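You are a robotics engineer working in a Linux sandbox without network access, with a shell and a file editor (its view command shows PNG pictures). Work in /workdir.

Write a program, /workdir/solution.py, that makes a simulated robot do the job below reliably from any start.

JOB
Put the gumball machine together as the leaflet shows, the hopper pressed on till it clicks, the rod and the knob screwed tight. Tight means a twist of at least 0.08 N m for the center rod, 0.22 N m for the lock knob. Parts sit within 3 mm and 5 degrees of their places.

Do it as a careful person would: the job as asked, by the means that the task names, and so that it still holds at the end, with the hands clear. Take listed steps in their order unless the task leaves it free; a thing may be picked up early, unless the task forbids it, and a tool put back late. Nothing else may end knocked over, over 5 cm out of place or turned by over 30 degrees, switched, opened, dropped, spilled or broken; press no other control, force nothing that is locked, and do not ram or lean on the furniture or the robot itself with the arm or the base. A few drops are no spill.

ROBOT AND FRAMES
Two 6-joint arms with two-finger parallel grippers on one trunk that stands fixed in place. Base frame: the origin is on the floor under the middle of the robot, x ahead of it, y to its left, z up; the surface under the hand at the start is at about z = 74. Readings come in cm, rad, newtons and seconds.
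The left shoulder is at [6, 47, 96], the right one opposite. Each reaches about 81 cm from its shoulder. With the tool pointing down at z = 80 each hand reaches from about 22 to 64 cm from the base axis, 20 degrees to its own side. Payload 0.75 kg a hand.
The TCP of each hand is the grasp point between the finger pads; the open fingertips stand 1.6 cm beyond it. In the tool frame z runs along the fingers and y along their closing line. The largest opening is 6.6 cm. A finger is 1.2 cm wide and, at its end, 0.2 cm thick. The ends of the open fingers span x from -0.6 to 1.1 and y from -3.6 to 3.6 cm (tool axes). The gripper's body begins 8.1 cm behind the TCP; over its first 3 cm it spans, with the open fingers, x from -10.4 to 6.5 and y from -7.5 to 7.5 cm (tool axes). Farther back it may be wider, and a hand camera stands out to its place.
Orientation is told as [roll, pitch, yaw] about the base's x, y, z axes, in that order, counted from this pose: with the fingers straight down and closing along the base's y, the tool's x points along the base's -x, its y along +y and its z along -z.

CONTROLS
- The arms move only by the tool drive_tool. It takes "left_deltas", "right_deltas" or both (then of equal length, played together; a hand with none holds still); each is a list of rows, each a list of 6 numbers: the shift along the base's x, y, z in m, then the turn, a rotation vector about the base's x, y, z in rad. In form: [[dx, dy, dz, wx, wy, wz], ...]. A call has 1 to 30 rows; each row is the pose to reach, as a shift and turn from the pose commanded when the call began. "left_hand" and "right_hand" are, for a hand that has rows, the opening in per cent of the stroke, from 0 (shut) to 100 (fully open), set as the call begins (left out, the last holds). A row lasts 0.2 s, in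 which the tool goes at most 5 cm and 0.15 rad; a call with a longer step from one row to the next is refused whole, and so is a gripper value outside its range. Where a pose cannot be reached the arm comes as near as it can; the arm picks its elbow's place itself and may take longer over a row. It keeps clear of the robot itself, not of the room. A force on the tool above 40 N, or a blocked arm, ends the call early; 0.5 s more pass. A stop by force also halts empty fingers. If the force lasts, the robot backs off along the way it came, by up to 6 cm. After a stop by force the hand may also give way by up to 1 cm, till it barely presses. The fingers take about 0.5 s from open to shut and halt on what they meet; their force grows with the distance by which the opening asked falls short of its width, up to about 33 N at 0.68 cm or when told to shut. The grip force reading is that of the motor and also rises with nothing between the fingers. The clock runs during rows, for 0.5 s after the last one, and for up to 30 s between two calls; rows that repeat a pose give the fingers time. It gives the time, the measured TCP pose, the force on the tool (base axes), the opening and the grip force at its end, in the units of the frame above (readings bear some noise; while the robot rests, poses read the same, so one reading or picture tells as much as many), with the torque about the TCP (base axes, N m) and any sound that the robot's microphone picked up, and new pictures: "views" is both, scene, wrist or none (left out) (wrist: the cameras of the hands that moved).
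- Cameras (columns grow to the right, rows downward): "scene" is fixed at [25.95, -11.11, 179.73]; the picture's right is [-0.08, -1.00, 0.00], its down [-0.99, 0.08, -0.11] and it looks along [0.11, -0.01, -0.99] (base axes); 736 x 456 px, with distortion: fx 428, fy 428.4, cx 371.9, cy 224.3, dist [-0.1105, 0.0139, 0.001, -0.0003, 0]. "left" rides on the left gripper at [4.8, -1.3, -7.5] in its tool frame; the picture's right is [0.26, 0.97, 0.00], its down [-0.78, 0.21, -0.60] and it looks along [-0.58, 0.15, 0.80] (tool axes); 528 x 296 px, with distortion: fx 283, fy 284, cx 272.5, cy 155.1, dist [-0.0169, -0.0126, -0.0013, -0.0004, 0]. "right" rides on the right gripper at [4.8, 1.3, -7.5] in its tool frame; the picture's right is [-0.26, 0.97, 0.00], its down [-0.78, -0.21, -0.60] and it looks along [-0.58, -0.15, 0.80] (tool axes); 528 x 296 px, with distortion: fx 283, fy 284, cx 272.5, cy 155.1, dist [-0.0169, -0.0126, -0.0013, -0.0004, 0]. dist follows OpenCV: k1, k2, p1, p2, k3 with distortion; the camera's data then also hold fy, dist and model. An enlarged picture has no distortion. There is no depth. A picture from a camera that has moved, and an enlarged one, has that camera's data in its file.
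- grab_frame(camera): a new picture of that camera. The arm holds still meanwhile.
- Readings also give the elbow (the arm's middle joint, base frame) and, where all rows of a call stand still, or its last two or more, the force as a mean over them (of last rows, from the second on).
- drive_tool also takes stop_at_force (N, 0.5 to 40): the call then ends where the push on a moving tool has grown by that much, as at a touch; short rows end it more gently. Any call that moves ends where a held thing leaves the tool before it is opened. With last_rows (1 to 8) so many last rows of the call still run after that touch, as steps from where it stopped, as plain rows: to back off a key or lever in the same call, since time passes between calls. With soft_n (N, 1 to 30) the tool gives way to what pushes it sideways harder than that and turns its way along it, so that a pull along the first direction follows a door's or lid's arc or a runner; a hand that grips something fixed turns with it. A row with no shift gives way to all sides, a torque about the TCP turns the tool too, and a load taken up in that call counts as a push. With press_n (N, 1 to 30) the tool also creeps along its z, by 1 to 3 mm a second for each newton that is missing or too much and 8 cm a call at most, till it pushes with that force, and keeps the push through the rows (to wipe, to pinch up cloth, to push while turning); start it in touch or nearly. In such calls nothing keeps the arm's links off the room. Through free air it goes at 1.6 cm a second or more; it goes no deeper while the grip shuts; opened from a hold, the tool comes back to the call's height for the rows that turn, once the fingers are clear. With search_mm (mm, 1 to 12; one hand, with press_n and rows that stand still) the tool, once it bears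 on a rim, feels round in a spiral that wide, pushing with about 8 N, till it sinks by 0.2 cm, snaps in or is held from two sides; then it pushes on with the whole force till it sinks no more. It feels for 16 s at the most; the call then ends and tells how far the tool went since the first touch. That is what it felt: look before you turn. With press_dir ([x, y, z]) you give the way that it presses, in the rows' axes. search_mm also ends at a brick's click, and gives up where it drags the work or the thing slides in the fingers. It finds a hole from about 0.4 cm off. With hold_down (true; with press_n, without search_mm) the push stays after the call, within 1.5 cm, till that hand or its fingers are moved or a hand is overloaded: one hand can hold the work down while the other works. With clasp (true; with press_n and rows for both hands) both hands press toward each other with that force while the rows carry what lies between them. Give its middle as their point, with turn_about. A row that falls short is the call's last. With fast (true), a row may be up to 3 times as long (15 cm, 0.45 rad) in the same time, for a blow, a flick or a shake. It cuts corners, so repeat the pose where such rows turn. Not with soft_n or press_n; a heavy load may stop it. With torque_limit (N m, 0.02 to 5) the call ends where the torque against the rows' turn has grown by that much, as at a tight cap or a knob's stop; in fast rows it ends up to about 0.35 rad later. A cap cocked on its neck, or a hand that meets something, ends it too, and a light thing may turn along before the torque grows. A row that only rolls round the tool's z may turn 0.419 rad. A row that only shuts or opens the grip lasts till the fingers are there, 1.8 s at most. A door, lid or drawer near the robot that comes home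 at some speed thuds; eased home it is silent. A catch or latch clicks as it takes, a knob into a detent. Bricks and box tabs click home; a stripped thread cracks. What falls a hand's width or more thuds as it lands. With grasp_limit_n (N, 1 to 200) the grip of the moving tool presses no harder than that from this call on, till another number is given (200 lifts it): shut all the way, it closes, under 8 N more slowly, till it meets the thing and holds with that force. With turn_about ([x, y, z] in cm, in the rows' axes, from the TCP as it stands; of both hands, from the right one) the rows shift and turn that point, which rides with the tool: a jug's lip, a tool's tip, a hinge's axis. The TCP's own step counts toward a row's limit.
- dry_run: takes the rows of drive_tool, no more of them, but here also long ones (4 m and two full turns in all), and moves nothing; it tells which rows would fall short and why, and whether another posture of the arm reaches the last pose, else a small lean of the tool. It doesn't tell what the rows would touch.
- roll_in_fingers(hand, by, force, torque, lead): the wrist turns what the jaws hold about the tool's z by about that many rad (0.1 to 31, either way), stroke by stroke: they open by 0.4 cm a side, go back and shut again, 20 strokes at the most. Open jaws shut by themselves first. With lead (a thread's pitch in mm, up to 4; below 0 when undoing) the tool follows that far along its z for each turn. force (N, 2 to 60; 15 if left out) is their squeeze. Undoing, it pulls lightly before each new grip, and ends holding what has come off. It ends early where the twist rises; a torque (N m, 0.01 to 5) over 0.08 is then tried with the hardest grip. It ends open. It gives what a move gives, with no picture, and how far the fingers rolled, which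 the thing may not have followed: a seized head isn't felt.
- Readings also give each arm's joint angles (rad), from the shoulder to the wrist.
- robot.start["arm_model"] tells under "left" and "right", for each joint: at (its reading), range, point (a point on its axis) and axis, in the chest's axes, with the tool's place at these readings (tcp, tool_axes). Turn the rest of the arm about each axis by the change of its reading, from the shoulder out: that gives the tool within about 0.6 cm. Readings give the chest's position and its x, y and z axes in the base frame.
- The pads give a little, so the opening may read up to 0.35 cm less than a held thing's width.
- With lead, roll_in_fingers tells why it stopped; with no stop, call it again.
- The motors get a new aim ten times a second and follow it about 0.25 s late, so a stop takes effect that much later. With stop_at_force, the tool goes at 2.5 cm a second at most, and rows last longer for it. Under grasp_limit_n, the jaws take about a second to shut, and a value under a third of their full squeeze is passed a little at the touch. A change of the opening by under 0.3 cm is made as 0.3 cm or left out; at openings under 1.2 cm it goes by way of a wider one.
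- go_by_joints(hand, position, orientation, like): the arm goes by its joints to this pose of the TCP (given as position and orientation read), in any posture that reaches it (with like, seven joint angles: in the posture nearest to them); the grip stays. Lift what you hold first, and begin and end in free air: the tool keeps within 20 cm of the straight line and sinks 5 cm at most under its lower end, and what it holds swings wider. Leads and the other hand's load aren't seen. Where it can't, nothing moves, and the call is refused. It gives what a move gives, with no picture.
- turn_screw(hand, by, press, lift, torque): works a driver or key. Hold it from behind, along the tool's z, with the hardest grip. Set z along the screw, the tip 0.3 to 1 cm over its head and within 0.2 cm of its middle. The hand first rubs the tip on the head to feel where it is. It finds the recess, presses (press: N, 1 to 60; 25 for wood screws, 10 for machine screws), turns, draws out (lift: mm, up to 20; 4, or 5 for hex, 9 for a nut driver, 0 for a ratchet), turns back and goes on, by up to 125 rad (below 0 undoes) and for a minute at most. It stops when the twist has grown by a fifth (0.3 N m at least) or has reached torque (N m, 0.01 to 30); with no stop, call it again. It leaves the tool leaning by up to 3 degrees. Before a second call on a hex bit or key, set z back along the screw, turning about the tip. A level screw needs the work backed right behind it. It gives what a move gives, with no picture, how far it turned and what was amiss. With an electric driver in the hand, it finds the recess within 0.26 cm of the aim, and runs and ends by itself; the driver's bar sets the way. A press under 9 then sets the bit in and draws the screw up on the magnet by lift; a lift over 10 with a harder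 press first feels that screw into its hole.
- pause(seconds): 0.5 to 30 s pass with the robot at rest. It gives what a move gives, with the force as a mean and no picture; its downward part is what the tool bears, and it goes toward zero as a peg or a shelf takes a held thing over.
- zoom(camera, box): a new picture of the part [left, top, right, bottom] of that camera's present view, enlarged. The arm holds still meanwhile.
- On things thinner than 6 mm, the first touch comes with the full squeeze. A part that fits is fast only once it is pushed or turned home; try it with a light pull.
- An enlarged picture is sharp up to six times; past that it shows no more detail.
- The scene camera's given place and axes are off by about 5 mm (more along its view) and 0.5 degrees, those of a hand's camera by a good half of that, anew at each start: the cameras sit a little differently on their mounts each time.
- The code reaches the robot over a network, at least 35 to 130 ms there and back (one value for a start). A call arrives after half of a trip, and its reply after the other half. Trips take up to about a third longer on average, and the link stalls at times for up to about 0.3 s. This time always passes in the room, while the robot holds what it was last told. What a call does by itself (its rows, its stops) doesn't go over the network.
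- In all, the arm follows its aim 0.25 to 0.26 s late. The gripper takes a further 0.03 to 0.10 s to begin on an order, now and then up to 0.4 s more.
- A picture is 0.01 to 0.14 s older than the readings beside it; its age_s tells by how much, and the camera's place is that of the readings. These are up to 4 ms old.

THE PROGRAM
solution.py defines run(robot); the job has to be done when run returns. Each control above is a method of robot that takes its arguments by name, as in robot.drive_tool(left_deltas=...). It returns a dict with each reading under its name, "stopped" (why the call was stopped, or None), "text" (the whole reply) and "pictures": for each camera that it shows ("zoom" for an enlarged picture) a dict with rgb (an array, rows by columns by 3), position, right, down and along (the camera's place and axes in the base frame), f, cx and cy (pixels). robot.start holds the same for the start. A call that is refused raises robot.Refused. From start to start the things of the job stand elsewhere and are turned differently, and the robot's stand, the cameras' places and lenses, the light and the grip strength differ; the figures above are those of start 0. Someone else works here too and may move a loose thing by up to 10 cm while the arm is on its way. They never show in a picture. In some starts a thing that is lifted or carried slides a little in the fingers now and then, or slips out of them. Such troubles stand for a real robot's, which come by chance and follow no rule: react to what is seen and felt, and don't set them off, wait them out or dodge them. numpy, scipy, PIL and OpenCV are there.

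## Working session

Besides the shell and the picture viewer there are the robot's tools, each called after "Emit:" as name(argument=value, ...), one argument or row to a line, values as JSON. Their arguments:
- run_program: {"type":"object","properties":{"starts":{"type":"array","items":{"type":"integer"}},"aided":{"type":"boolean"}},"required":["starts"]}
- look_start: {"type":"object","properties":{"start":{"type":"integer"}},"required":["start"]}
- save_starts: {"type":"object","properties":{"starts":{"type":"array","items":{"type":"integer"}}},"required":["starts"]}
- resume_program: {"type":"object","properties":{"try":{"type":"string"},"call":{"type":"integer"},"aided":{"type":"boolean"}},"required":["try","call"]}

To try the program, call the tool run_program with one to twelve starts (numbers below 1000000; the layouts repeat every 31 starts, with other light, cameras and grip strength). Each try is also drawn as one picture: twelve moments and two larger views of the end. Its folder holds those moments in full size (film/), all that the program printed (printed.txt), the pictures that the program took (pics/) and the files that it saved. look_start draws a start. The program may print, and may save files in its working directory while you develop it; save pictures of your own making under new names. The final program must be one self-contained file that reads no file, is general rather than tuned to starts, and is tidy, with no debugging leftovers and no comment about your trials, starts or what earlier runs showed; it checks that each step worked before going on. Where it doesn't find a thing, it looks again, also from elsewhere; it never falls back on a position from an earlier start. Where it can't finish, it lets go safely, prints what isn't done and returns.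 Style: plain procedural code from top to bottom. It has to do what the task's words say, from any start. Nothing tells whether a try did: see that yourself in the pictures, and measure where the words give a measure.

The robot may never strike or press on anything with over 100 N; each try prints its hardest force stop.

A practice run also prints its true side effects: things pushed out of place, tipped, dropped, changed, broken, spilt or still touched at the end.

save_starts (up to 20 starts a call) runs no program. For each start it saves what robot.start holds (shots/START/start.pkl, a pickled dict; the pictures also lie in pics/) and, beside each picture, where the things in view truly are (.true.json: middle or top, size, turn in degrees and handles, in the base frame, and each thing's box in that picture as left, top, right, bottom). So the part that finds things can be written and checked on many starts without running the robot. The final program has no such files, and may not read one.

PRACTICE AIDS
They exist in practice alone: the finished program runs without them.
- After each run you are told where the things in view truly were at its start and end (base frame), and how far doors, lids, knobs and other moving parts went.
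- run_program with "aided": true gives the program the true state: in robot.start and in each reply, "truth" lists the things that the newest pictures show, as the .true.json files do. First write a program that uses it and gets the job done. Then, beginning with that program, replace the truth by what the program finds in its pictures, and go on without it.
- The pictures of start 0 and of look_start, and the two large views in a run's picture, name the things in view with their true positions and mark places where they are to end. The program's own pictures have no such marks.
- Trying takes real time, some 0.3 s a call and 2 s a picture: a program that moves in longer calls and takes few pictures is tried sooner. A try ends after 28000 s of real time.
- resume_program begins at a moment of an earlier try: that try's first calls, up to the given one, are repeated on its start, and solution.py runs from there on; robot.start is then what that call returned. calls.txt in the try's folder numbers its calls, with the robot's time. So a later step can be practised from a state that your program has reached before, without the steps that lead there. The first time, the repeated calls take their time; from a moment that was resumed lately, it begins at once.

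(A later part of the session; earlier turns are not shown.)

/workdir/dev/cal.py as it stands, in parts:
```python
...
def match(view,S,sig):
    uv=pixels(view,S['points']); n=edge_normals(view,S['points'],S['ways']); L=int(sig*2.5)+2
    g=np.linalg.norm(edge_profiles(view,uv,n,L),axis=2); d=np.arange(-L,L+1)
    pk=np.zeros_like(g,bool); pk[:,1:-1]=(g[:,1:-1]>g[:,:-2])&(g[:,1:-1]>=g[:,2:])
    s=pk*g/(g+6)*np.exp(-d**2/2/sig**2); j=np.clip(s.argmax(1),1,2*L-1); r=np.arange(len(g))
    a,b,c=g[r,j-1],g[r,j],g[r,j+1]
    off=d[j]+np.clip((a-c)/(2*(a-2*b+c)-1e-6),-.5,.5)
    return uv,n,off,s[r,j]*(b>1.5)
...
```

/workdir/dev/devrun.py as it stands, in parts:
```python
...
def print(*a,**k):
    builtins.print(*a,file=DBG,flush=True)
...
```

```bash
cd /workdir; cat src/g_fitting.py src/h_screwing.py src/i_main.py
```

```text
# ---------------------------------------------------------------- fitting the parts

# For each part, in the leaflet's order: what it goes on, its place in the base's frame, in how many turns it fits
# there, and how far it slides in. For a screwed part the place is where it stands on the start of its thread.
SEATS = {"cup": ("base", (0, 0.73, 4.19), 2, 0.55), "mechanism": ("base", (0, -4.91, 4.48), 1, 4.5),
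         "hopper": ("base", (0, 0, 8.5), 2, 0.55), "wheel": ("hopper", (0, 0, 9.6), 6, 3.9),
         "plate": ("wheel", (0, 0, 10.5), 3, 1.6), "rod": ("hopper", (0, 0, 12.9), 12, 0.6),
         "globe": ("hopper", (0, 0, 9.6), 12, 1.85), "ring": ("hopper", (0, 0, 18.5), 12, 0.75),
         "lid": ("rod", (0, 0, 19.1), 12, 4.2), "knob": ("rod", (0, 0, 22.75), 12, 0.55)}
ROD_TOP = 23.3
LOWER_PARTS = ("cup", "mechanism", "hopper")
UPPER_PARTS = ("globe", "ring", "lid", "knob")
# These go over a stud. They are held lightly for that, so that they can right themselves on it.
THREADED_ON = ("wheel", "rod", "lid", "knob")
FROM_SIDE, FROM_FRONT = -1.6, -0.5


def seat_pose(world, name):
    """Where a part belongs. One that slides over another is centred on that one."""
    place, host = placed(world, "base") @ world["seats"][name], placed(world, SEATS[name][0])
    if name not in LOWER_PARTS:
        place[:3, 3] = apply(host, UP * ((inverse(host) @ place)[2, 3] + off_seat(world, "hopper")[2]))
    return place


def off_seat(world, name):
    return difference(placed(world, name), seat_pose(world, name))


def watch_pose(world, target, best_yaw, best_lean=0.45, ray=(-0.62, 0.08, 0.78)):
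    """A pose of the left hand, clear of the right one, whose camera sees this point from the side along the ray."""
    things, points = obstacles(world), hand_points(FULL_OPENING)
    other = arm_points("right", placed(world, "right"), carried_points(world, "right"))
    choices = [(1.5 * abs(wrap(yaw - best_yaw)) + distance / 12 + 1.5 * abs(lean - best_lean), yaw, lean, distance)
               for yaw in heading("left", target) + np.linspace(-1.35, 1.35, 19) for lean in np.arange(0.15, 0.8, 0.15)
               for distance in (30, 33, 36, 40, 45) if lean > best_lean - 0.31]
    for _, yaw, lean, distance in sorted(choices):
        rot = turn([0, 0, yaw]) @ turn([0, -lean, 0]) @ DOWN
        tool = pose(target - rot @ (world["mount"]["left"][:3, 3] + distance * np.array(ray)), rot)
        spots = arm_points("left", tool, points)
        if (in_reach("left", tool, SPAN - 1) and tool[0, 3] > 19 and clearance(world, things, spots) > 3
                and np.linalg.norm(spots[:, None] - other, axis=2).min() > 8):
            return tool
    raise Trouble("the left hand has no place from which to watch")


def change_sides(world, target):
    """Takes the left hand round the right one, from its place beside the machine to that before it or back."""
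    first = yaw_of(placed(world, "left") @ pose(rot=DOWN))
    for yaw in np.linspace(first, FROM_FRONT if world["watching"] == FROM_SIDE else FROM_SIDE, 4)[1:]:
        travel(world, "left", watch_pose(world, target, yaw))
    world["watching"] = yaw


def take_post(world, target):
    travel(world, "left", watch_pose(world, target, FROM_SIDE), width=FULL_OPENING)
    world["watching"] = FROM_SIDE


def watch(world, camera, name, points):
    """Measures a part and the machine in a picture enlarged on these points. Gives the names of those that were seen."""
    view, names = snap(world, camera, points), machine(world)[::-1]
    if "hopper" in names and not latched(world):
        loosen(world, "hopper", [0.2, 0.2, 0.1, 0.01, 0.01, 0.03])
    if world["held"].get("right") != name:
        return [other for other in dict.fromkeys([name] + names) if observe(world, view, other)]
    if camera == "right":
        return [name] * observe_held(world, "right", view) + [other for other in names if observe(world, view, other)]
    return [other for other in names[::-1] + [name] if observe(world, view, other)]


def watch_seat(world, name):
    """Has both hands' cameras measure a part where it meets its seat. Tells whether either saw it."""
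    radius = 0.75 * max(BODIES[name][:3]) + 1.8
    points = placed(world, name)[:3, 3] + corners(radius, -3, 3)
    return name in watch(world, "right", name, points) + watch(world, "left", name, points)


def square_up_hopper(world):
    """The plug under the hopper is oblong. Holds the hopper up for the left hand's camera to see which way that lies."""
    grip = inverse(world["local"]["hopper"])
    place = pose([30, -10, 111], yaw=1.0 - yaw_of(grip @ pose(rot=DOWN)))
    travel(world, "right", place @ grip)
    travel(world, "left", watch_pose(world, place[:3, 3], FROM_SIDE, 0.95, (-0.83, 0.1, 0.55)), width=FULL_OPENING)
    loosen_grip(world, "right", 0.5)
    observe_held(world, "right", snap(world, "right", outline(world, "hopper", 1.5)))
    view = snap(world, "left", outline(world, "hopper", 2.0))
    observe(world, view, "hopper")
    view["pose"], place = placed(world, "left eye"), placed(world, "hopper")
    fits = [fit_pose(view, HOPPER_PLUG, place @ pose(yaw=yaw), np.diag([3e-3] * 3 + [1e-5] * 3), [(MESHES["hopper"], place)])
            for yaw in (0, np.pi / 2)]
    print("   plug", [fit and round(fit["merit"], 2) for fit in fits], tr("hopper"), round(np.degrees(yaw_of(place))))  # DBG
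    if not all(fits):
        raise Trouble("the hopper's plug doesn't show")
    if fits[1]["merit"] > fits[0]["merit"]:
        set_frame(world, "hopper", "right", world["local"]["hopper"] @ pose(yaw=np.pi / 2), np.zeros(6))
        loosen_grip(world, "right", 1.0)
    park(world, "left")
    world["seats"]["hopper"] = plan_fitting(world, "hopper", [(0, "right", inverse(world["local"]["hopper"]))])[2]
    if world["seats"]["hopper"] is None:
        raise Trouble("the hopper can't be turned to fit")


def nudge(world, shift, angle=0.0, wait=0, **options):
    """Shifts the right hand's aim and turns it about its own axis, leaving the lead on each joint as it is."""
    first = world["aim"]["right"]
    last = joints_for("right", pose(shift) @ forward("right", first)[0]) + [0, 0, 0, 0, 0, angle]
    return drive(world, "right", [first] * wait + [last] * 3, **options)


def bring_over(world, name):
    """Carries the held part over the machine and has both hands' cameras measure it there."""
    entry = SEATS[name][3]
    top = max(placed(world, other)[2, 3] + BODIES[other][3] for other in machine(world))
    travel(world, "right", tool_for(world, "right", raised(seat_pose(world, name), max(entry + 2, top + 1.2 - seat_pose(world, name)[2, 3]))))
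    take_post(world, seat_pose(world, name)[:3, 3] + UP * entry)
    loosen_grip(world, "right", 1.0)
    loosen(world, "base", [0.2, 0.2, 0, 0, 0, 0.02])
    points = np.vstack([outline(world, other, 0.7) for other in machine(world) + [name]])
    seen = watch(world, "right", name, points) + watch(world, "left", name, points)
    report(world, "over", name)  # DBG
    if not set(seen) & set(machine(world)):
        raise Trouble("the machine isn't where it was")


def line_up(world, name, offset):
    """Holds the part just over the mouth of its seat, as exactly as the cameras can tell."""
    goal = lambda gap: tool_for(world, "right", pose(offset + UP * (SEATS[name][3] + gap)) @ seat_pose(world, name))
    glide(world, "right", [goal(1.0)], pace=1.5, grasp_limit_n=4 if name in THREADED_ON else 200)
    for attempt in range(7):
        settle(world, "right", goal(0.4), world["local"][name][:3, 3], 0.05 if attempt else 0.15)
        loosen_grip(world, "right", 0.15)
        watch_seat(world, name)
        report(world, "lined", name)  # DBG
        if attempt in (0, 3):
            change_sides(world, placed(world, name)[:3, 3])
            watch_seat(world, name)
            report(world, "other side", name)  # DBG
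        miss = off_seat(world, name)
        if attempt and length(miss[:2] - offset[:2]) < 0.05 + 0.01 * attempt and length(miss[3:]) < 0.022 + 0.003 * attempt:
            return


def lower(world, name):
    """Lowers the part in short steps until it bears on something. Tells whether it has gone into its seat."""
    start, sent, lag, force, entry = world["read"]["right"][2, 3], 0.0, 0.0, 0.0, SEATS[name][3]
    height = lambda: off_seat(world, name)[2]
    guided = lambda: entry > 3 and height() < entry - 1.9
    while (height() > (0.3 if force > 3.5 else -0.2 if name in THREADED_ON else -0.5)
           and lag < (0.9 if guided() else 0.33 if name in THREADS else 0.55)):
        step = 0.35 if height() > 0.9 else 0.17
        force = nudge(world, -step * UP)["right_mean force"][2]
        sent += step
        lag = sent - start + world["read"]["right"][2, 3]
        print("    low", round(sent, 2), round(lag, 2), (off_seat(world, name)[:3] * 10).round(1), world["reply"]["right_mean force"])  # DBG
    if force > 8:
        nudge(world, UP * max(lag - 0.15, 0))
    loosen_grip(world, "right", 0.5)
    watch_seat(world, name)
    report(world, "lowered", name)  # DBG
    return sits(world, name) or guided()


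def sits(world, name):
    miss = off_seat(world, name)
    return (length(miss[:2]) < 0.3 and miss[2] < np.clip(0.3 * SEATS[name][3], 0.3, 0.45)
            and length(miss[3:5]) < max(0.07, 0.25 / MESHES[name]["radius"]))


def latched(world):
    """The hopper's catch snaps when it takes and pops when it lets go."""
    return world["heard"].rfind("snap") > world["heard"].rfind("pop")


def press_home(world, name):
    """Takes the hopper, or a part that bears on it, by its middle and pushes straight down until the hopper clicks."""
    straddle(world, name)
    set_fingers(world, "right", 0, 5, grasp_limit_n=200)
    for _ in range(3):
        for camera in HANDS:
            watch(world, camera, "hopper", np.vstack([outline(world, other, 0.7) for other in ("base", "hopper")]))
        play = placed(world, "base")[:3, 1]
        aside = off_seat(world, "hopper")[:3] @ play
        report(world, "centring", "hopper")  # DBG
        if abs(aside) < 0.13:
            break
        nudge(world, -aside * play)
    way, first = -UP - 0.16 * turn([0, 0, world["aim"]["right"][0]])[:, 0], world["aim"]["right"]
    for _ in range(12):
        if latched(world) or world["reply"]["stopped"] or world["reply"]["right_ft_force"][2] > 30:
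            break
        aside = give_way(world) * [1, 1, 0]
        first = joints_for("right", pose(aside) @ forward("right", first)[0])
        nudge(world, 0.5 * way + aside)
        print("    press", world["reply"]["right_ft_force"], tr("hopper"))  # DBG
    drive(world, "right", [first] * 3)
    set_fingers(world, "right", GRIPS[name][1] + 1.3)
    if not latched(world):
        raise Trouble("the hopper doesn't click")
    pin(world, "hopper", SEATS["hopper"][1][2])


def insert(world, name):
    """Sets the held part into its seat, trying beside the first aim where it catches on the rim."""
    if name == "hopper":
        square_up_hopper(world)
    bring_over(world, name)
    for x, y in ((0, 0), (0, 0), (0.12, 0), (-0.12, 0), (0, 0.12), (0, -0.12)):
        line_up(world, name, np.array([x, y, 0]))
        if lower(world, name):
            let_go(world, "right", SEATS[name][0], [0.05, 0.05, 0.1, 0.015, 0.015, 0.015])
            return
    raise Trouble(f"the {name} doesn't go into its place")


def inspect(world, name):
    """Tells whether a part that the fingers have left sits in its place. It may have slid there by itself."""
    view = snap(world, "left", np.vstack([outline(world, name, 1.0), apply(seat_pose(world, name), MESHES[name]["points"])]))
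    left_at, stuck = world["local"][name], measure(world, view, name)
    world["local"][name] = inverse(placed(world, SEATS[name][0])) @ seat_pose(world, name)
    home = measure(world, view, name)
    if stuck and (not home or stuck["merit"] > home["merit"] + 0.02):
        world["local"][name] = left_at
    seen = watch_seat(world, name)
    report(world, "inspected", name)  # DBG
    return seen and sits(world, name)


def revisit(world, name):
    """Brings the empty hands back to a part that was left on the machine. Tells whether it sits in its place."""
    place = seat_pose(world, name)
    top = max(placed(world, other)[2, 3] + BODIES[other][3] for other in machine(world))
    travel(world, "right", pose([*place[:2, 3], top + 3.5], turn([0, 0, 0.4]) @ DOWN), width=FULL_OPENING)
    take_post(world, place[:3, 3])
    loosen(world, "base", [0.2, 0.2, 0, 0, 0, 0.03])
    loosen(world, name, [0.1, 0.1, 0.2, 0.02, 0.02, 0.05])
    for camera in HANDS:
        watch(world, camera, "base", np.vstack([outline(world, other, 0.7) for other in machine(world)]))
    return inspect(world, name)


def pin(world, name, height):
    """Notes that a part is now fast at this height in the base."""
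    host = placed(world, SEATS[name][0])
    local = inverse(host) @ placed(world, "base") @ pose(UP * height, yaw=yaw_of(inverse(placed(world, "base")) @ placed(world, name)))
    set_frame(world, name, SEATS[name][0], pose(local[:3, 3] * UP, yaw=yaw_of(local)), [0.03, 0.03, 0.05, 0.003, 0.003, 0.02])


# ---------------------------------------------------------------- screwing

# For each screwed part: the twist (N m) beyond which it counts as tight, and its height then.
THREADS = {"rod": (0.17, 12.3), "knob": (0.27, 22.2)}
FLATS = {"rod": 6, "knob": 12}
PITCH = 0.1
STROKE = np.pi / 3
FREE_STROKES = 31


def give_way(world, push=0.0):
    """The shift that takes the right hand away from what pushes it, all but this upward push."""
    axes = turn([0, 0, world["aim"]["right"][0]])
    force = (world["reply"].get("right_mean force") or np.zeros(3)) @ axes - push * UP
    return axes @ ((force - np.clip(force, -1, 1)) * [0.012, 0.06, 0.03])


def roll(world, angle, wait=0, push=0.0, **options):
    """Turns the right hand about its own axis. It follows the thread down and gives way to what pushes it."""
    reply = nudge(world, give_way(world, push) - UP * PITCH * angle / (2 * np.pi), angle, wait, **options)
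    if reply["stopped"] or "pop" in str(reply.get("heard")):
        raise Trouble("the hand was stopped while it turned" if reply["stopped"] else "the hopper has come loose")
    return reply["right_moment"][2]


def roll_back(world, name, angle):
    nudge(world, give_way(world) * [1, 1, 0], -angle, 2, width=GRIPS[name][1] + 1.3, fast=True)


def straddle(world, name):
    """Sets the open fingers, upright, on both sides of a part that stands in its place, square to two flats."""
    flats, place = FLATS.get(name, 12), placed(world, name)
    tools = [pose(place[:3, 3], yaw=yaw_of(place) + 2 * np.pi * k / flats) @ pose(UP * GRIPS[name][0] - DOWN @ TIP, DOWN) for k in range(flats)]
    tool = min(tools, key=lambda tool: abs(joints_for("right", tool)[5] + STROKE / 2))
    set_fingers(world, "right", open_width(name, tool), 2)
    glide(world, "right", [raised(tool, 0.3)], pace=1.0)
    watch_seat(world, name)
    settle(world, "right", pose(placed(world, name)[:3, 3] - place[:3, 3]) @ tool, TIP * [0, 0, 1], 0.06, 8, 0.7)
    world["way"]["right"] = np.zeros(6)
    drive(world, "right", [joints_for("right", world["read"]["right"]) + world["bias"]["right"]] * 2)


def run_down(world, name):
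    """Runs a part down the free length of its thread with a light grip, noting the twist that reads as none."""
    twists = world["idle twists"]
    while len(twists) < FREE_STROKES and (len(twists) < 6 or np.mean(twists[-2:]) < np.median(twists) + 0.08):
        twists.append(roll(world, STROKE, 5, width=0, grasp_limit_n=6))
        print("   ", len(twists), twists[-1], world["reply"]["right_mean force"], opening(world, "right"), world["reply"]["right_position"], tr(name))  # DBG
        roll_back(world, name, STROKE)
    return np.median(twists)


def seated(world):
    return max(world["twists"]) > 0.05


def tight(world, name):
    return np.mean(sorted(world["twists"])[-3:]) > THREADS[name][0]


def note_twist(world, twist_now, idle):
    if twist_now - idle > 0.03:
        twist_now = (twist_now + call(world, "pause", seconds=0.5)["right_moment"][2]) / 2
    world["twists"].append(twist_now - idle)
    print("   ", 0, round(twist_now - idle, 3), world["reply"]["right_mean force"], opening(world, "right"), tr("knob" if "knob" in machine(world) else "rod"), tr("base"))  # DBG


def shut_on(world, name, force):
    set_fingers(world, "right", 0, 5, grasp_limit_n=force)
    if abs(opening(world, "right") - GRIPS[name][1]) > 0.3:
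        raise Trouble(f"the {name} didn't come between the fingers")
    return opening(world, "right")


def find_flats(world, name):
    """Feels round a part for where it is narrowest, and leaves the open fingers square to these flats."""
    side, widths = 2 * np.pi / FLATS[name], []
    for _ in range(6):
        widths.append(shut_on(world, name, 7))
        roll_back(world, name, side / 6)
    flats = np.angle(-np.exp(-2j * np.pi * np.arange(6) / 6) @ widths) / FLATS[name]
    print("    flats", widths, round(np.degrees(flats)))  # DBG
    nudge(world, np.zeros(3), flats - 0.02)


def light_stroke(world, name, idle):
    """Turns a part on with a light grip, and no farther than to where it begins to bear."""
    shut_on(world, name, 14)
    for _ in range(3):
        if not seated(world):
            note_twist(world, roll(world, STROKE / 3), idle)


def firm_stroke(world, name, idle):
    """Turns a part on by one of its sides, in small steps and with the hardest grip, bearing down on it."""
    find_flats(world, name)
    shut_on(world, name, 7)
    roll(world, 0.0, width=0, grasp_limit_n=14)
    for _ in range(72 // FLATS[name]):
        if not tight(world, name):
            note_twist(world, roll(world, 2 * np.pi / 72, push=6.0, width=0, grasp_limit_n=200), idle)


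def tighten(world, name, idle):
    """Goes on stroke by stroke, each at the same height on the part, until the twist has clearly passed the mark."""
    height = lambda: forward("right", world["aim"]["right"])[0][2, 3]
    level = height()
    for _ in range(20):
        if tight(world, name):
            return
        if seated(world):
            firm_stroke(world, name, idle)
        else:
            light_stroke(world, name, idle)
            level -= PITCH * STROKE / (2 * np.pi)
        nudge(world, UP * max(level - height(), 0))
        roll_back(world, name, 0 if seated(world) else STROKE)
    raise Trouble(f"the {name} doesn't get tight")


def screw_down(world, name):
    fix_aim(world, "right")
    straddle(world, name)
    idle = run_down(world, name)
    mark(world, name + "_run")  # DBG
    tighten(world, name, idle)
    pin(world, name, THREADS[name][1])


# ---------------------------------------------------------------- the job

def install(world, name):
    """Does one step of the leaflet, or what is left of it."""
    if name in loose(world) or not revisit(world, name):
        prepare(world, name)
        fetch(world, name)
        world["idle twists"], world["twists"] = [], [0.0] * 3
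        mark(world, name + "_held")  # DBG
        insert(world, name)
        mark(world, name + "_in")  # DBG
        if name not in ("hopper", *THREADS):
            draw_back(world, "right", name)
        if not inspect(world, name):
            raise Trouble(f"the {name} doesn't sit in its place")
    if name in ("hopper", "wheel", "plate", "lid", "knob") and not latched(world):
        press_home(world, "lid" if name == "knob" else name)
    if name in THREADS:
        screw_down(world, name)
    draw_back(world, "right", name)
    if name == "knob" and not latched(world):
        raise Trouble("the hopper has come loose")


def clear_hands(world):
    """Sets down what a hand still holds and takes the hands up and away."""
    for hand in HANDS:
        name = world["held"].get(hand)
        if name:
            glide(world, hand, [raised(placed(world, hand), 1 + SEATS[name][3])], pace=1.0)
            put_down(world, hand, world["taken from"])
        elif opening(world, hand) < FULL_OPENING - 1:
            set_fingers(world, hand, opening(world, hand) + 0.8)
        park(world, hand)


def assemble(world, todo):
    while todo:
        try:
            mark(world, todo[0])  # DBG
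            clear_hands(world)
            review(world)
            install(world, todo[0])
            todo.pop(0)
            world["mishaps"] = 0
        except Trouble as trouble:
            world["mishaps"] += 1
            if world["mishaps"] > 5:
                raise
            print(f"{todo[0]}: {trouble}; trying again")


def run(robot):
    world, todo = new_world(robot), list(SEATS)
    try:
        survey(world)
        assemble(world, todo)
        print("The gumball machine is put together.")
    except (Trouble, robot.Refused) as trouble:
        print(f"Stopped: {trouble}. Not done: {', '.join(todo)}.")
    for _ in range(3):
        with suppress(Trouble, robot.Refused):
            clear_hands(world)
```

```bash
cd /workdir; cat dev/devrun.py; echo ------; cat dev/xlib4.py; echo -----; cat dev/xfull.py; echo ----; cat dev/x22.py; echo; ls dev; nproc
```

```text
# ---- dev harness
import pickle,traceback,time
LOG=[]; OBS=[]; TRUTH={}
import builtins
DBG=open('dbg.txt','w')
def print(*a,**k):
    builtins.print(*a,file=DBG,flush=True)
def say(*a):
    print(*a); builtins.print(*a)
np.set_printoptions(precision=2,suppress=True,linewidth=200)
class Proxy:
    def __init__(s,r): s.r=r; s.start=r.start; s.Refused=r.Refused; s.note(r.start)
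    def note(s,rep):
        t=rep.get('truth')
        if t:
            for x in (t if isinstance(t,list) else t['things']):
                n=x['name'].split()[-1]
                if n in MESHES and 'foot_top_z' in x: TRUTH[n]=x
    def __getattr__(s,n):
        def f(**kw):
            rep=getattr(s.r,n)(**kw); s.note(rep); LOG.append((n,kw,{k:v for k,v in rep.items() if k not in('pictures',)}))
            extra=[l for l in rep['text'].split('\n') if not l.startswith(('stops so far','left','right','chest','clock','truth','picture','zoom','1','2','3','4','5','6')) and l.strip() or 'out of reach' in l]
            if n not in('zoom','grab_frame') and (extra or rep['stopped']): print('   #%d %s: %s'%(len(LOG),n,' | '.join(extra)[:420]))
            return rep
        return f
_measure=measure
def measure(world,view,name):
    before=placed(world,name); f=_measure(world,view,name)
    OBS.append(dict(call=len(LOG),name=name,view=dict({k:v for k,v in view.items() if k not in('image','looks','rgb')},jpg=view.setdefault('_j',None) if view.get('_j') is not None else view.update(_j=cv2.imencode('.jpg',view['rgb'],[1,95])[1]) or view['_j']),before=before,fit=f,
        frames={n:placed(world,n) for n in world['local']},parent=dict(world['parent']),width={h:opening(world,h) for h in HANDS},doubt=None if f is None else f['rates']@world['doubt']@f['rates'].T))
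    if VERBOSE: print('   obs%d #%d %s %s'%(len(OBS)-1,len(LOG),view['camera'],name),'none' if f is None else 'n%d m%.2f s%.0f %s'%(f['count'],f['merit'],f['surprise'],(f['step']*[10,10,10,57,57,57]).round(1)))
    return f
VERBOSE=True
def from_truth(world):
    for n,x in TRUTH.items():
        set_frame(world,n,'table',pose([x['centre'][0],x['centre'][1],x['foot_top_z'][0]-74],yaw=np.radians(x['yaw']-90*(n=='rod'))),[.3,.3,0,0,0,.03])
    x=TRUTH['rod']; set_frame(world,'stand','table',pose([x['centre'][0],x['centre'][1],0]),[.3,.3,0,0,0,.03])
    world['back']=x['centre'][0]+11
def tell(world,*names):
    for n in names:
        x=TRUTH[n]; T=placed(world,n); c=apply(T,[0,0,BODIES[n][3]/2])
        print('   TRUE',n,x['centre'],x['yaw'],'tilt',x['tilt'],x['foot_top_z'],'| est',c.round(2),round(np.degrees(yaw_of(T)),1),'tilt',round(np.degrees(tilt_of(T)),1))
real_run=run
def run(robot):
    t0=time.process_time()
    try: main(Proxy(robot))
    except Exception: say(traceback.format_exc()[-700:])
    finally: pickle.dump(dict(log=LOG,obs=OBS),open('log.pkl','wb')); print('cpu',round(time.process_time()-t0),'calls',len(LOG))
def checkpoint(world,tag):
    w={k:v for k,v in world.items() if k not in('robot',)}
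    w['reply']={k:v for k,v in w['reply'].items() if k!='pictures'}; w['lens']={c:{k:v for k,v in l.items() if k!='rgb'} for c,l in w['lens'].items()}
    pickle.dump((w,TRUTH,CALL0[0]+len(LOG)),open('cp_%s.pkl'%tag,'wb')); print('CHECKPOINT',tag,CALL0[0]+len(LOG))
CALL0=[0]
def restore(robot,path):
    w,t,n=pickle.load(open(path,'rb')); w['robot']=robot; w.setdefault('heard',''); w.setdefault('astray',set()); w.setdefault('mishaps',0); w.setdefault('twists',[0.]*3); TRUTH.update(t); CALL0[0]=n
    return w
def rel(world,name,seat):
    return (difference(inverse(placed(world,'base'))@placed(world,name),seat)*[10,10,10,57,57,57]).round(1)
def true_rel(name):
    if name not in TRUTH or 'base' not in TRUTH: return ''
    b,x=TRUTH['base'],TRUTH[name]; d=turn([0,0,-np.radians(b['yaw'])])@(np.array(x['centre'])-b['centre'])
    return 'true rel %s foot %.1f yaw %.0f tilt %d base %s %s'%(d[:2].round(2),x['foot_top_z'][0]-74,wrap(x['yaw']-b['yaw'],360),x['tilt'],b['centre'][:2],b['yaw'])
------
def true_rel(name):
    if name not in TRUTH or 'base' not in TRUTH: return ''
    b,x=TRUTH['base'],TRUTH[name]; d=turn([0,0,-np.radians(b['yaw'])])@(np.array(x['centre'])-b['centre'])
    return 'true rel %s foot %.1f yaw %.0f tilt %d base %s %s'%(d[:2].round(2),x['foot_top_z'][0]-74,wrap(x['yaw']-b['yaw'],360),x['tilt'],b['centre'][:2],b['yaw'])
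def tr(n): x=TRUTH.get(n); return x and (x['centre'],x['yaw'])
def true_w(name):
    if name not in TRUTH or 'base' not in TRUTH: return ''
    x=TRUTH[name]; b=TRUTH['base']; d=np.array(x['centre'])-b['centre']
    return 'TRUE %s foot %.1f yaw %.0f tilt %d'%(d[:2].round(1),x['foot_top_z'][0]-74,x['yaw']-b['yaw'],x['tilt'])
def report(world,tag,name):
    print('  ',tag,name,(off_seat(world,name)*[10,10,10,57,57,57]).round(1),true_w(name),'w',opening(world,'right'))
MARKS={}
def mark(world,tag):
    MARKS[tag]=MARKS.get(tag,0)+1
    print('T',world['reply']['clock'],end=' '); checkpoint(world,tag+('' if MARKS[tag]==1 else str(MARKS[tag])))
-----
def main(robot): real_run(robot)
----
import glob
def find_cp(robot,pattern):
    c=robot.start['clock']
    for f in glob.glob(pattern):
        w=pickle.load(open(f,'rb'))[0]
        if abs(w['reply']['clock']-c)<3 and length(np.array(w['reply']['right_position'])-robot.start['right_position'])<.3 and f.count('_')==2: return f
    raise Exception('no cp')
def main(robot):
    f=find_cp(robot,'/workdir/runs/%s_start*/cp_*.pkl'%RUN); name=f.split('cp_')[1][:-4].rstrip('0123456789')
    world=restore(robot,f); names=list(SEATS); k=names.index(name)
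    assemble(world,names[k:k+COUNT]); clear_hands(world); say(world['heard'][-20:])

P.json
an3.py
an3b.py
an3c.py
an4.py
an4b.py
an5.py
cal.py
cams.py
cl.py
colstat.py
cp_a.pkl
cp_c.pkl
cp_e.pkl
cp_f.pkl
cp_g.pkl
cp_jlid.pkl
cp_jring.pkl
devrun.py
ds.py
e1.py
e2.py
e3.py
e4.py
e5.py
e6.py
fd.py
fingfit.py
fingfit2.py
fingfit3.py
gr1.py
kin.py
lg.sh
lib0.py
load.py
mk.sh
mont.py
ms.py
pics.py
plansim.py
planview.py
plot.py
ps.sh
py
q1.py
q2.py
q3.py
q4.py
refit.py
refit2.py
sh.py
shapefit.py
shapes.py
st1.py
stiff.py
sub.py
t1.py
t2.py
t3.py
tipsim.py
truth.py
vis.py
x1.py
x10.py
x11.py
x12.py
x13.py
x14.py
x15.py
x16.py
x17.py
x18.py
x19.py
x2.py
x20.py
x21.py
x22.py
x3.py
x4.py
x5.py
x6.py
x7.py
x8.py
x9.py
xfull.py
xlib.py
xlib2.py
xlib3.py
xlib4.py
xsurvey.py
2
```

```bash
cd /workdir; grep -n "CHECKPOINT\|trying again" runs/068_start39/dbg.txt | head -20; awk '/cup_held/{f=1} f{print; n++} n>70{exit}' runs/068_start39/dbg.txt | cut -c1-220
```

```text
32:CHECKPOINT cup 31
67:CHECKPOINT cup_held 76
277:CHECKPOINT cup_in 226
285:cup: the cup doesn't sit in its place; trying again
287:CHECKPOINT cup2 230
324:cup: the cup isn't where it was; trying again
326:CHECKPOINT cup3 275
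383:CHECKPOINT cup_held2 324
426:CHECKPOINT cup_in2 355
435:CHECKPOINT mechanism 359
480:CHECKPOINT mechanism_held 407
544:CHECKPOINT mechanism_in 447
555:CHECKPOINT hopper 451
576:CHECKPOINT hopper_held 477
593:hopper: the machine isn't where it was; trying again
595:CHECKPOINT hopper2 492
619:CHECKPOINT hopper_held2 525
689:CHECKPOINT hopper_in 569
717:CHECKPOINT wheel 589
737:CHECKPOINT wheel_held 613
CHECKPOINT cup_held 76
   obs42 #80 right cup n398 m0.52 s0 [ 0.2 -0.1 -0.3 -0.4 -0.5 -0.1]
   obs43 #80 right cup n398 m0.52 s0 [ 0.2 -0.1 -0.3 -0.5 -0.5 -0.1]
   obs44 #80 right cup n398 m0.52 s0 [ 0.2 -0.1 -0.3 -0.4 -0.5 -0.1]
   obs45 #80 right base n189 m0.21 s6 [-0.3 -5.1 -0.8  0.1 -0.   0.3]
   obs46 #81 left base n309 m0.25 s10 [37.2  5.7 -8.3  0.4  2.1  7.2]
   obs47 #81 left cup n195 m0.17 s7 [ 2.   3.7 -3.2 -0.1  0.   0.7]
   over cup [-2.4 -2.  64.7 -0.1 -0.6 -0.7] TRUE [-2.2 -8.9] foot 10.6 yaw 180 tilt 1 w 4.88
   obs48 #84 right cup n400 m0.42 s0 [ 0.1 -0.  -0.2 -0.  -0.1  0. ]
   obs49 #84 right cup n373 m0.40 s0 [ 0.3  0.3 -0.5  3.7 -0.2  1.3]
   obs50 #84 right cup n400 m0.42 s0 [ 0.1 -0.  -0.2 -0.  -0.1  0. ]
   obs51 #84 right base n254 m0.17 s4 [ 1.4  3.7 -0.2  0.2 -0.  -0. ]
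   obs52 #85 left base n432 m0.22 s7 [ 0.1  1.3  1.1 -0.4  0.3 -0.1]
   obs53 #85 left cup n34 m0.01 s0 [ 0.2  0.  -0.   0.  -0.   0. ]
   lined cup [-0.5 -0.1  7.3 -0.   0.3 -0.2] TRUE [-1.9 -8.8] foot 4.9 yaw 180 tilt 0 w 4.88
   obs54 #89 right cup n400 m0.42 s0 [ 0.1  0.  -0.1  0.  -0.  -0. ]
   obs55 #89 right cup n365 m0.40 s0 [ 0.4  0.1 -0.7  3.1 -0.3  1. ]
   obs56 #89 right cup n400 m0.42 s0 [ 0.1  0.  -0.1  0.  -0.  -0. ]
   obs57 #89 right base n187 m0.19 s6 [ 3.8  3.7  0.1  0.2 -0.   0.2]
   obs58 #90 left base n611 m0.12 s7 [ 8.7  7.6 -4.3  1.5 -0.   0.6]
   obs59 #90 left cup n57 m0.11 s6 [  3.1   3.2 -10.5   1.3   0.6  -0.4]
   other side cup [-0.3 -0.4  6.8 -0.   0.4 -0.3] TRUE [-1.9 -8.8] foot 4.9 yaw 180 tilt 0 w 4.88
   obs60 #99 right cup n401 m0.41 s0 [ 0.  -0.  -0.1 -0.   0.  -0. ]
   obs61 #99 right cup n376 m0.38 s1 [-0.6  0.4  0.1  4.1  1.3  1.4]
   obs62 #99 right cup n401 m0.41 s0 [ 0.  -0.  -0.1 -0.   0.  -0. ]
   obs63 #99 right base n298 m0.10 s3 [-3.  -2.5  0.2 -0.   0.1 -0.2]
   obs64 #100 left base n584 m0.12 s9 [10.   8.3 -5.1  1.7 -0.1  0.9]
   obs65 #100 left cup n60 m0.16 s6 [  2.2   3.8 -10.3   1.3   0.7  -0.2]
   lined cup [ 0.  -0.2  9.   0.   0.1  0.1] TRUE [-1.8 -8.9] foot 5.1 yaw 182 tilt 0 w 4.88
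    low 0.17 -0.02 [ 0.1 -0.2  7.1] [0.22, 0.35, 1.39]
    low 0.34 0.01 [ 0.1 -0.2  5.7] [0.28, 0.54, 1.07]
    low 0.51 0.06 [ 0.3 -0.4  4.5] [0.8, 0.57, 1.2]
    low 0.68 0.12 [-0.1 -0.2  3.4] [0.42, 0.1, 1.38]
    low 0.85 0.05 [-0.1 -0.2  1. ] [0.27, 0.18, 0.6]
    low 1.02 0.12 [ 0.4 -0.9  0. ] [0.1, -0.83, 2.38]
    low 1.19 0.22 [ 1.  -1.3 -0.7] [0.11, -0.83, 3.26]
    low 1.36 0.25 [ 1.6 -1.8 -2.1] [-0.14, -1.7, 3.41]
    low 1.53 0.27 [ 1.7 -2.7 -3.6] [0.09, -2.01, 4.42]
   obs66 #110 right cup n346 m0.34 s0 [-0.1 -0.  -0.1  0.   0.3 -0.1]
   obs67 #110 right cup n326 m0.35 s0 [ 1.1 -0.6 -1.4  0.9 -1.3  0.4]
   obs68 #110 right cup n346 m0.34 s0 [-0.1 -0.  -0.1  0.   0.3 -0.1]
   obs69 #110 right base n296 m0.11 s5 [ 0.7  4.4  0.3  0.   0.  -0.2]
   obs70 #111 left base n643 m0.10 s9 [10.   8.1 -4.9  1.7 -0.1  0.9]
   obs71 #111 left cup none
   lowered cup [ 1.4 -2.8 -3.7  0.1  0.  -0.1] TRUE [-1.6 -9.2] foot 3.8 yaw 182 tilt 1 w 4.88
   obs72 #115 right cup n401 m0.42 s0 [ 0.1  0.  -0.   0.  -0.2  0.1]
   obs73 #115 right cup n399 m0.41 s0 [ 0.8 -0.5 -1.1  1.  -0.9  0.4]
   obs74 #115 right cup n401 m0.42 s0 [ 0.1  0.  -0.   0.  -0.2  0.1]
   obs75 #115 right base n290 m0.09 s2 [-0.4 -2.4  0.3 -0.   0.  -0.1]
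   obs76 #116 left base n587 m0.12 s9 [ 9.8  7.8 -4.9  1.6 -0.1  0.8]
   obs77 #116 left cup n62 m0.15 s6 [  3.6   1.8 -10.    1.4   0.4  -0.7]
   lined cup [-0.8 -0.9 10.3  0.1 -0.2  0. ] TRUE [-1.9 -9. ] foot 5.2 yaw 182 tilt 1 w 4.88
   obs78 #120 right cup n401 m0.43 s0 [ 0. -0.  0. -0. -0.  0.]
   obs79 #120 right cup n377 m0.40 s0 [ 0.2  0.3 -0.3  3.9 -0.2  1.5]
   obs80 #120 right cup n401 m0.43 s0 [ 0. -0.  0. -0. -0.  0.]
   obs81 #120 right base n274 m0.10 s2 [-1.1 -2.5  0.5  0.   0.   0.2]
   obs82 #121 left base n453 m0.15 s9 [-4.1  0.8  1.9 -0.2  0.3 -0.4]
   obs83 #121 left cup n77 m0.02 s0 [ 0.   0.3 -1.   0.1 -0.  -0. ]
   other side cup [-1.6 -2.   8.6  0.  -0.   0. ] TRUE [-2.  -9.1] foot 5.1 yaw 182 tilt 1 w 4.88
   obs84 #123 right cup n402 m0.42 s0 [ 0.  0. -0.  0. -0.  0.]
   obs85 #123 right cup n366 m0.40 s0 [ 0.4  0.1 -0.6  3.2 -0.4  1.2]
   obs86 #123 right cup n402 m0.42 s0 [ 0.  0. -0.  0. -0.  0.]
   obs87 #123 right base n282 m0.09 s2 [-0.1 -2.6  0.2 -0.   0.  -0.1]
   obs88 #124 left base n440 m0.14 s9 [-4.1  1.2  2.  -0.3  0.5 -0.4]
   obs89 #124 left cup n73 m0.02 s0 [ 0.  -0.  -1.1  0.1 -0.  -0.1]
   lined cup [-0.1 -0.6  8.9 -0.  -0.1 -0. ] TRUE [-1.8 -9. ] foot 5.1 yaw 182 tilt 1 w 4.88
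   obs90 #126 right cup n401 m0.43 s0 [-0.  0. -0. -0.  0.  0.]
   obs91 #126 right cup n404 m0.42 s0 [ 0.   0.  -0.  -0.1  0.   0. ]
   obs92 #126 right cup n401 m0.43 s0 [-0.  0. -0. -0.  0.  0.]
   obs93 #126 right base n278 m0.09 s2 [ 0.2 -2.4  0.5 -0.   0.  -0.2]
   obs94 #127 left base n463 m0.14 s9 [-4.5  0.2  1.7 -0.3  0.5 -0.6]
```

```bash
cd /workdir; ls -d runs/0[56]*_start* | wc -l; cat > /tmp/ov.py <<'E'
import re,glob,collections,numpy as np
rows=[]
for f in sorted(glob.glob('/workdir/runs/0[567]*_start*/dbg.txt')):
    L=open(f).read().split('\n')
    for i,l in enumerate(L):
        m=re.match(r'\s+over (\w+) .*TRUE \[(.*?)\]',l)
        if m:
            name=m[1]; j=i-1; obs=[]
            while L[j].lstrip().startswith(('obs','SLID')):
                o=re.match(r'\s+obs\d+ #\d+ (\w+) (\w+) n(\d+) m([\d.]+) s(\d+)',L[j])
                if o and o[2]!=name: obs.append((o[1],o[2],int(o[3]),float(o[4]),int(o[5])))
                j-=1
            best=max([o[3] for o in obs if o[4]<40 and o[1]!='globe']+[0])
            bb=max([o[3] for o in obs if o[4]<40 and o[1]=='base']+[0])
            rows.append((best,bb,f.split('/')[-2],name,m[2],obs[::-1] if best<.42 else ''))
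rows.sort(key=lambda r:r[0])
print(len(rows))
for r in rows[:25]: print(r)
print(np.percentile([r[1] for r in rows],[1,2,5,10,50]))
rows.sort(key=lambda r:r[1])
for r in rows[:25]: print(r[:5])
E
dev/py /tmp/ov.py
```

```text
47
306
(0.05, 0.05, '068_start39', 'hopper', '-0.2  0.2', [('left', 'base', 284, 0.05, 7), ('left', 'mechanism', 60, 0.03, 1)])
(0.25, 0.25, '068_start39', 'cup', '-2.2 -8.9', [('right', 'base', 189, 0.21, 6), ('left', 'base', 309, 0.25, 10)])
(0.26, 0, '068_start39', 'lid', '-0.2  0.1', [('left', 'mechanism', 43, 0.03, 0), ('left', 'hopper', 327, 0.14, 2), ('left', 'plate', 77, 0.03, 0), ('left', 'rod', 113, 0.26, 3), ('left', 'globe', 137, 0.24, 8), ('left', 'ring', 291, 0.05, 0)])
(0.3, 0.12, '068_start39', 'hopper', '-0.2 -0.2', [('left', 'base', 308, 0.12, 22), ('left', 'mechanism', 158, 0.3, 4)])
(0.53, 0.53, '062_start33', 'hopper', '-0.1  0.3', '')
(0.55, 0.55, '060_start30', 'hopper', '-0.1 -0.1', '')
(0.56, 0.55, '068_start104', 'hopper', '-0.3 -0.2', '')
(0.58, 0.58, '060_start15', 'globe', '-0.6  1.5', '')
(0.58, 0.55, '060_start18', 'hopper', '0.3 0.2', '')
(0.58, 0.57, '073_start37', 'ring', '-0.5  0.1', '')
(0.59, 0.56, '060_start15', 'hopper', ' 0.  -0.1', '')
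(0.59, 0.55, '060_start27', 'lid', '-0.1  0. ', '')
(0.59, 0, '060_start30', 'lid', '-0.5 -0.3', '')
(0.59, 0.52, '062_start33', 'lid', '-0.3  0.3', '')
(0.59, 0.15, '068_start39', 'ring', '-0.3  0.1', '')
(0.6, 0.6, '052_start7', 'mechanism', '-0.2  5.2', '')
(0.6, 0.6, '060_start15', 'globe', '-0.6  1.8', '')
(0.6, 0.52, '060_start27', 'wheel', '0.1 0.2', '')
(0.6, 0.6, '068_start34', 'ring', '-0.4  0.2', '')
(0.6, 0.59, '068_start37', 'hopper', '0.2 0.3', '')
(0.6, 0.6, '073_start37', 'lid', '-0.4  0.6', '')
(0.61, 0.6, '056_start30', 'rod', '-0.1  0. ', '')
(0.61, 0.61, '060_start30', 'cup', '0.7 0.3', '')
(0.61, 0.58, '062_start15', 'ring', '-0.3  0.1', '')
(0.61, 0.6, '062_start25', 'wheel', '0.4 0.4', '')
[0.0115 0.122  0.5025 0.545  0.64  ]
(0.26, 0, '068_start39', 'lid', '-0.2  0.1')
(0.59, 0, '060_start30', 'lid', '-0.5 -0.3')
(0.65, 0, '060_start23', 'lid', '-0.2  0.2')
(0.74, 0.01, '068_start39', 'knob', '-0.6  0.1')
(0.7, 0.04, '068_start39', 'rod', '-0.5  0.2')
(0.05, 0.05, '068_start39', 'hopper', '-0.2  0.2')
(0.3, 0.12, '068_start39', 'hopper', '-0.2 -0.2')
(0.78, 0.14, '068_start39', 'wheel', '-0.3  0.8')
(0.59, 0.15, '068_start39', 'ring', '-0.3  0.1')
(0.61, 0.15, '068_start39', 'globe', '-0.2  0.2')
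(0.81, 0.15, '068_start39', 'plate', '-0.3  0.1')
(0.25, 0.25, '068_start39', 'cup', '-2.2 -8.9')
(0.77, 0.47, '060_start17', 'plate', '0.3 0.1')
(0.67, 0.48, '060_start17', 'ring', '-0.1 -0.2')
(0.65, 0.5, '060_start25', 'hopper', '-0.2 -0.2')
(0.69, 0.5, '068_start36', 'hopper', '-0.1 -0.2')
(0.65, 0.51, '060_start18', 'wheel', '0.5 0.7')
(0.59, 0.52, '062_start33', 'lid', '-0.3  0.3')
(0.6, 0.52, '060_start27', 'wheel', '0.1 0.2')
(0.76, 0.52, '060_start27', 'knob', '-0.1  0. ')
(0.53, 0.53, '062_start33', 'hopper', '-0.1  0.3')
(0.62, 0.53, '062_start33', 'wheel', '0.4 0.3')
(0.66, 0.53, '060_start10', 'lid', '-0.3  0.1')
(0.73, 0.53, '068_start38', 'ring', '0.1 0.1')
(0.81, 0.53, '060_start27', 'plate', ' 0.1 -0.3')
```

```bash
cd /workdir; sed -n 555,622p runs/068_start39/dbg.txt | cut -c1-200
```

```text
CHECKPOINT hopper 451
   obs385 #459 scene base n157 m0.68 s1 [-0.6 -0.8  2.1 -0.   0.   0.2]
   obs386 #459 scene hopper n156 m0.81 s0 [-0.1 -0.   0.9  0.   0.  -0. ]
   obs387 #459 scene wheel n125 m0.84 s1 [-0.9  1.   1.2  0.  -0.  -0.1]
   obs388 #459 scene plate n75 m0.55 s0 [-0.8  0.2  1.4  0.  -0.  -0.1]
   obs389 #459 scene globe n500 m0.56 s4 [  5.6  -1.9 -15.9   0.    0.   -0.3]
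   obs390 #459 scene ring n115 m0.86 s1 [ 0.3  1.4 -5.9  0.  -0.  -0.1]
   obs391 #459 scene lid n74 m0.86 s1 [-0.8  1.7  4.1 -0.  -0.  -0.2]
   obs392 #459 scene knob none
   obs393 #460 scene knob n99 m0.66 s0 [-0.5 -0.3  1.2 -0.  -0.   0.3]
   fetch hopper 1.9 28
   obs394 #462 right hopper n394 m0.67 s1 [ 1.7  0.1 -0.1 -0.   0.1 -0.4]
   obs395 #463 right hopper n429 m0.67 s0 [-0.  -0.1  0.1 -0.   0.1  0. ]
   obs396 #465 right hopper n481 m0.67 s2 [ 0.1 -0.9 -0.1  0.1  0.1  0. ]
   obs397 #469 right hopper n436 m0.58 s1 [-0.5 -0.4  0.2  0.1 -0.  -0.1]
   pick miss [-0.6 -0.3 -0.9 -0.3  0.   0.2]
   width hopper 0.91
   obs398 #477 right hopper n403 m0.52 s0 [-0.1 -0.2  0.3  1.1 -0.9  0.2]
   obs399 #477 right hopper n406 m0.53 s0 [ 0.1 -0.   0.4  0.3 -0.2  0. ]
   obs400 #477 right hopper n403 m0.52 s0 [-0.1 -0.2  0.3  1.1 -0.9  0.2]
T 715.6
CHECKPOINT hopper_held 477
   obs401 #483 right hopper n411 m0.53 s1 [ 0.2  0.2  0.1 -0.7  0.8 -0.1]
   obs402 #483 right hopper n412 m0.51 s0 [-0.1  0.  -0.1 -0.2  0.   0. ]
   obs403 #483 right hopper n411 m0.53 s1 [ 0.2  0.2  0.1 -0.7  0.8 -0.1]
   obs404 #484 left hopper n232 m0.22 s4 [-0.7 -1.8  0.4  0.2  0.7 -0.3]
   plug [np.float64(0.02), np.float64(0.03)] ([29.1, -10.0, 114.7], 162.0) -18
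   obs405 #491 right hopper n441 m0.54 s0 [ 0.   0.  -0.  -0.1  0.1 -0.2]
   obs406 #491 right hopper n444 m0.53 s0 [ 0.   0.  -0.  -0.   0.  -0.2]
   obs407 #491 right hopper n441 m0.54 s0 [ 0.   0.  -0.  -0.1  0.1 -0.2]
   obs408 #491 right mechanism none
   obs409 #491 right cup none
   obs410 #491 right base none
   obs411 #492 left base n284 m0.05 s7 [ 1.7 -3.2  3.7 -0.6  0.  -0.4]
   obs412 #492 left cup none
   obs413 #492 left mechanism n60 m0.03 s1 [-2.4  0.9  0.1  0.   0.1 -0. ]
   obs414 #492 left hopper n302 m0.22 s20 [ 0.7  4.1 -7.7  0.6 -0.2  0.4]
   over hopper [-1.9  1.  26.5 -0.   0.1 -0.3] TRUE [-0.2  0.2] foot 11.1 yaw 270 tilt 0 w 0.91
hopper: the machine isn't where it was; trying again
T 749.9
CHECKPOINT hopper2 492
   obs415 #499 right hopper n418 m0.57 s0 [ 0.1 -0.  -0.2 -0.1  0.1  0.1]
   obs416 #499 right hopper n415 m0.57 s0 [ 0.2 -0.1 -0.3 -0.2  0.1  0.3]
   obs417 #499 right hopper n418 m0.57 s0 [ 0.1 -0.  -0.2 -0.1  0.1  0.1]
   obs418 #509 scene base n163 m0.70 s1 [-0.9 -1.   3.6 -0.   0.   0.3]
   obs419 #509 scene hopper n145 m0.80 s0 [-1.4 -0.9  4.3 -0.   0.  -0.2]
   obs420 #509 scene wheel n125 m0.85 s1 [-1.   1.   1.5  0.  -0.   0. ]
   obs421 #509 scene plate n74 m0.56 s0 [-0.9  0.1  1.6  0.  -0.  -0.1]
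   obs422 #509 scene globe n500 m0.56 s4 [  5.4  -1.6 -15.3   0.    0.   -0.3]
   obs423 #509 scene ring n115 m0.86 s1 [ 0.3  1.4 -6.   0.  -0.  -0.1]
   obs424 #509 scene lid n73 m0.87 s1 [-0.8  1.7  4.2 -0.  -0.  -0.1]
   obs425 #509 scene knob none
   obs426 #510 scene knob n100 m0.66 s0 [-0.4 -0.3  1.  -0.  -0.   0.3]
   fetch hopper 1.8 10
   obs427 #512 right hopper n388 m0.70 s0 [ 0.7  0.1 -0.9 -0.   0.1 -0.7]
   obs428 #513 right hopper n408 m0.71 s0 [ 0.3  0.1 -0.5  0.   0.1  0. ]
   obs429 #515 right hopper n511 m0.69 s1 [-0.5 -0.2  0.2  0.   0.  -0.1]
   obs430 #519 right hopper n465 m0.64 s1 [-0.4 -0.   0.7 -0.   0.1  0.1]
   pick miss [ 0.1 -0.3  0.  -0.2 -0.2  0.4]
   width hopper 0.93
   obs431 #525 right hopper n415 m0.63 s0 [-0.  -0.  -0.1  0.   0.1  0.2]
   obs432 #525 right hopper n416 m0.63 s0 [-0.  -0.1 -0.1  0.1  0.1  0.2]
   obs433 #525 right hopper n415 m0.63 s0 [-0.  -0.  -0.1  0.   0.1  0.2]
T 812.5
CHECKPOINT hopper_held2 525
   obs434 #530 right hopper n422 m0.61 s0 [ 0. -0. -0. -0. -0.  0.]
   obs435 #530 right hopper n422 m0.61 s0 [ 0. -0. -0. -0. -0.  0.]
   obs436 #530 right hopper n422 m0.61 s0 [ 0. -0. -0. -0. -0.  0.]
```

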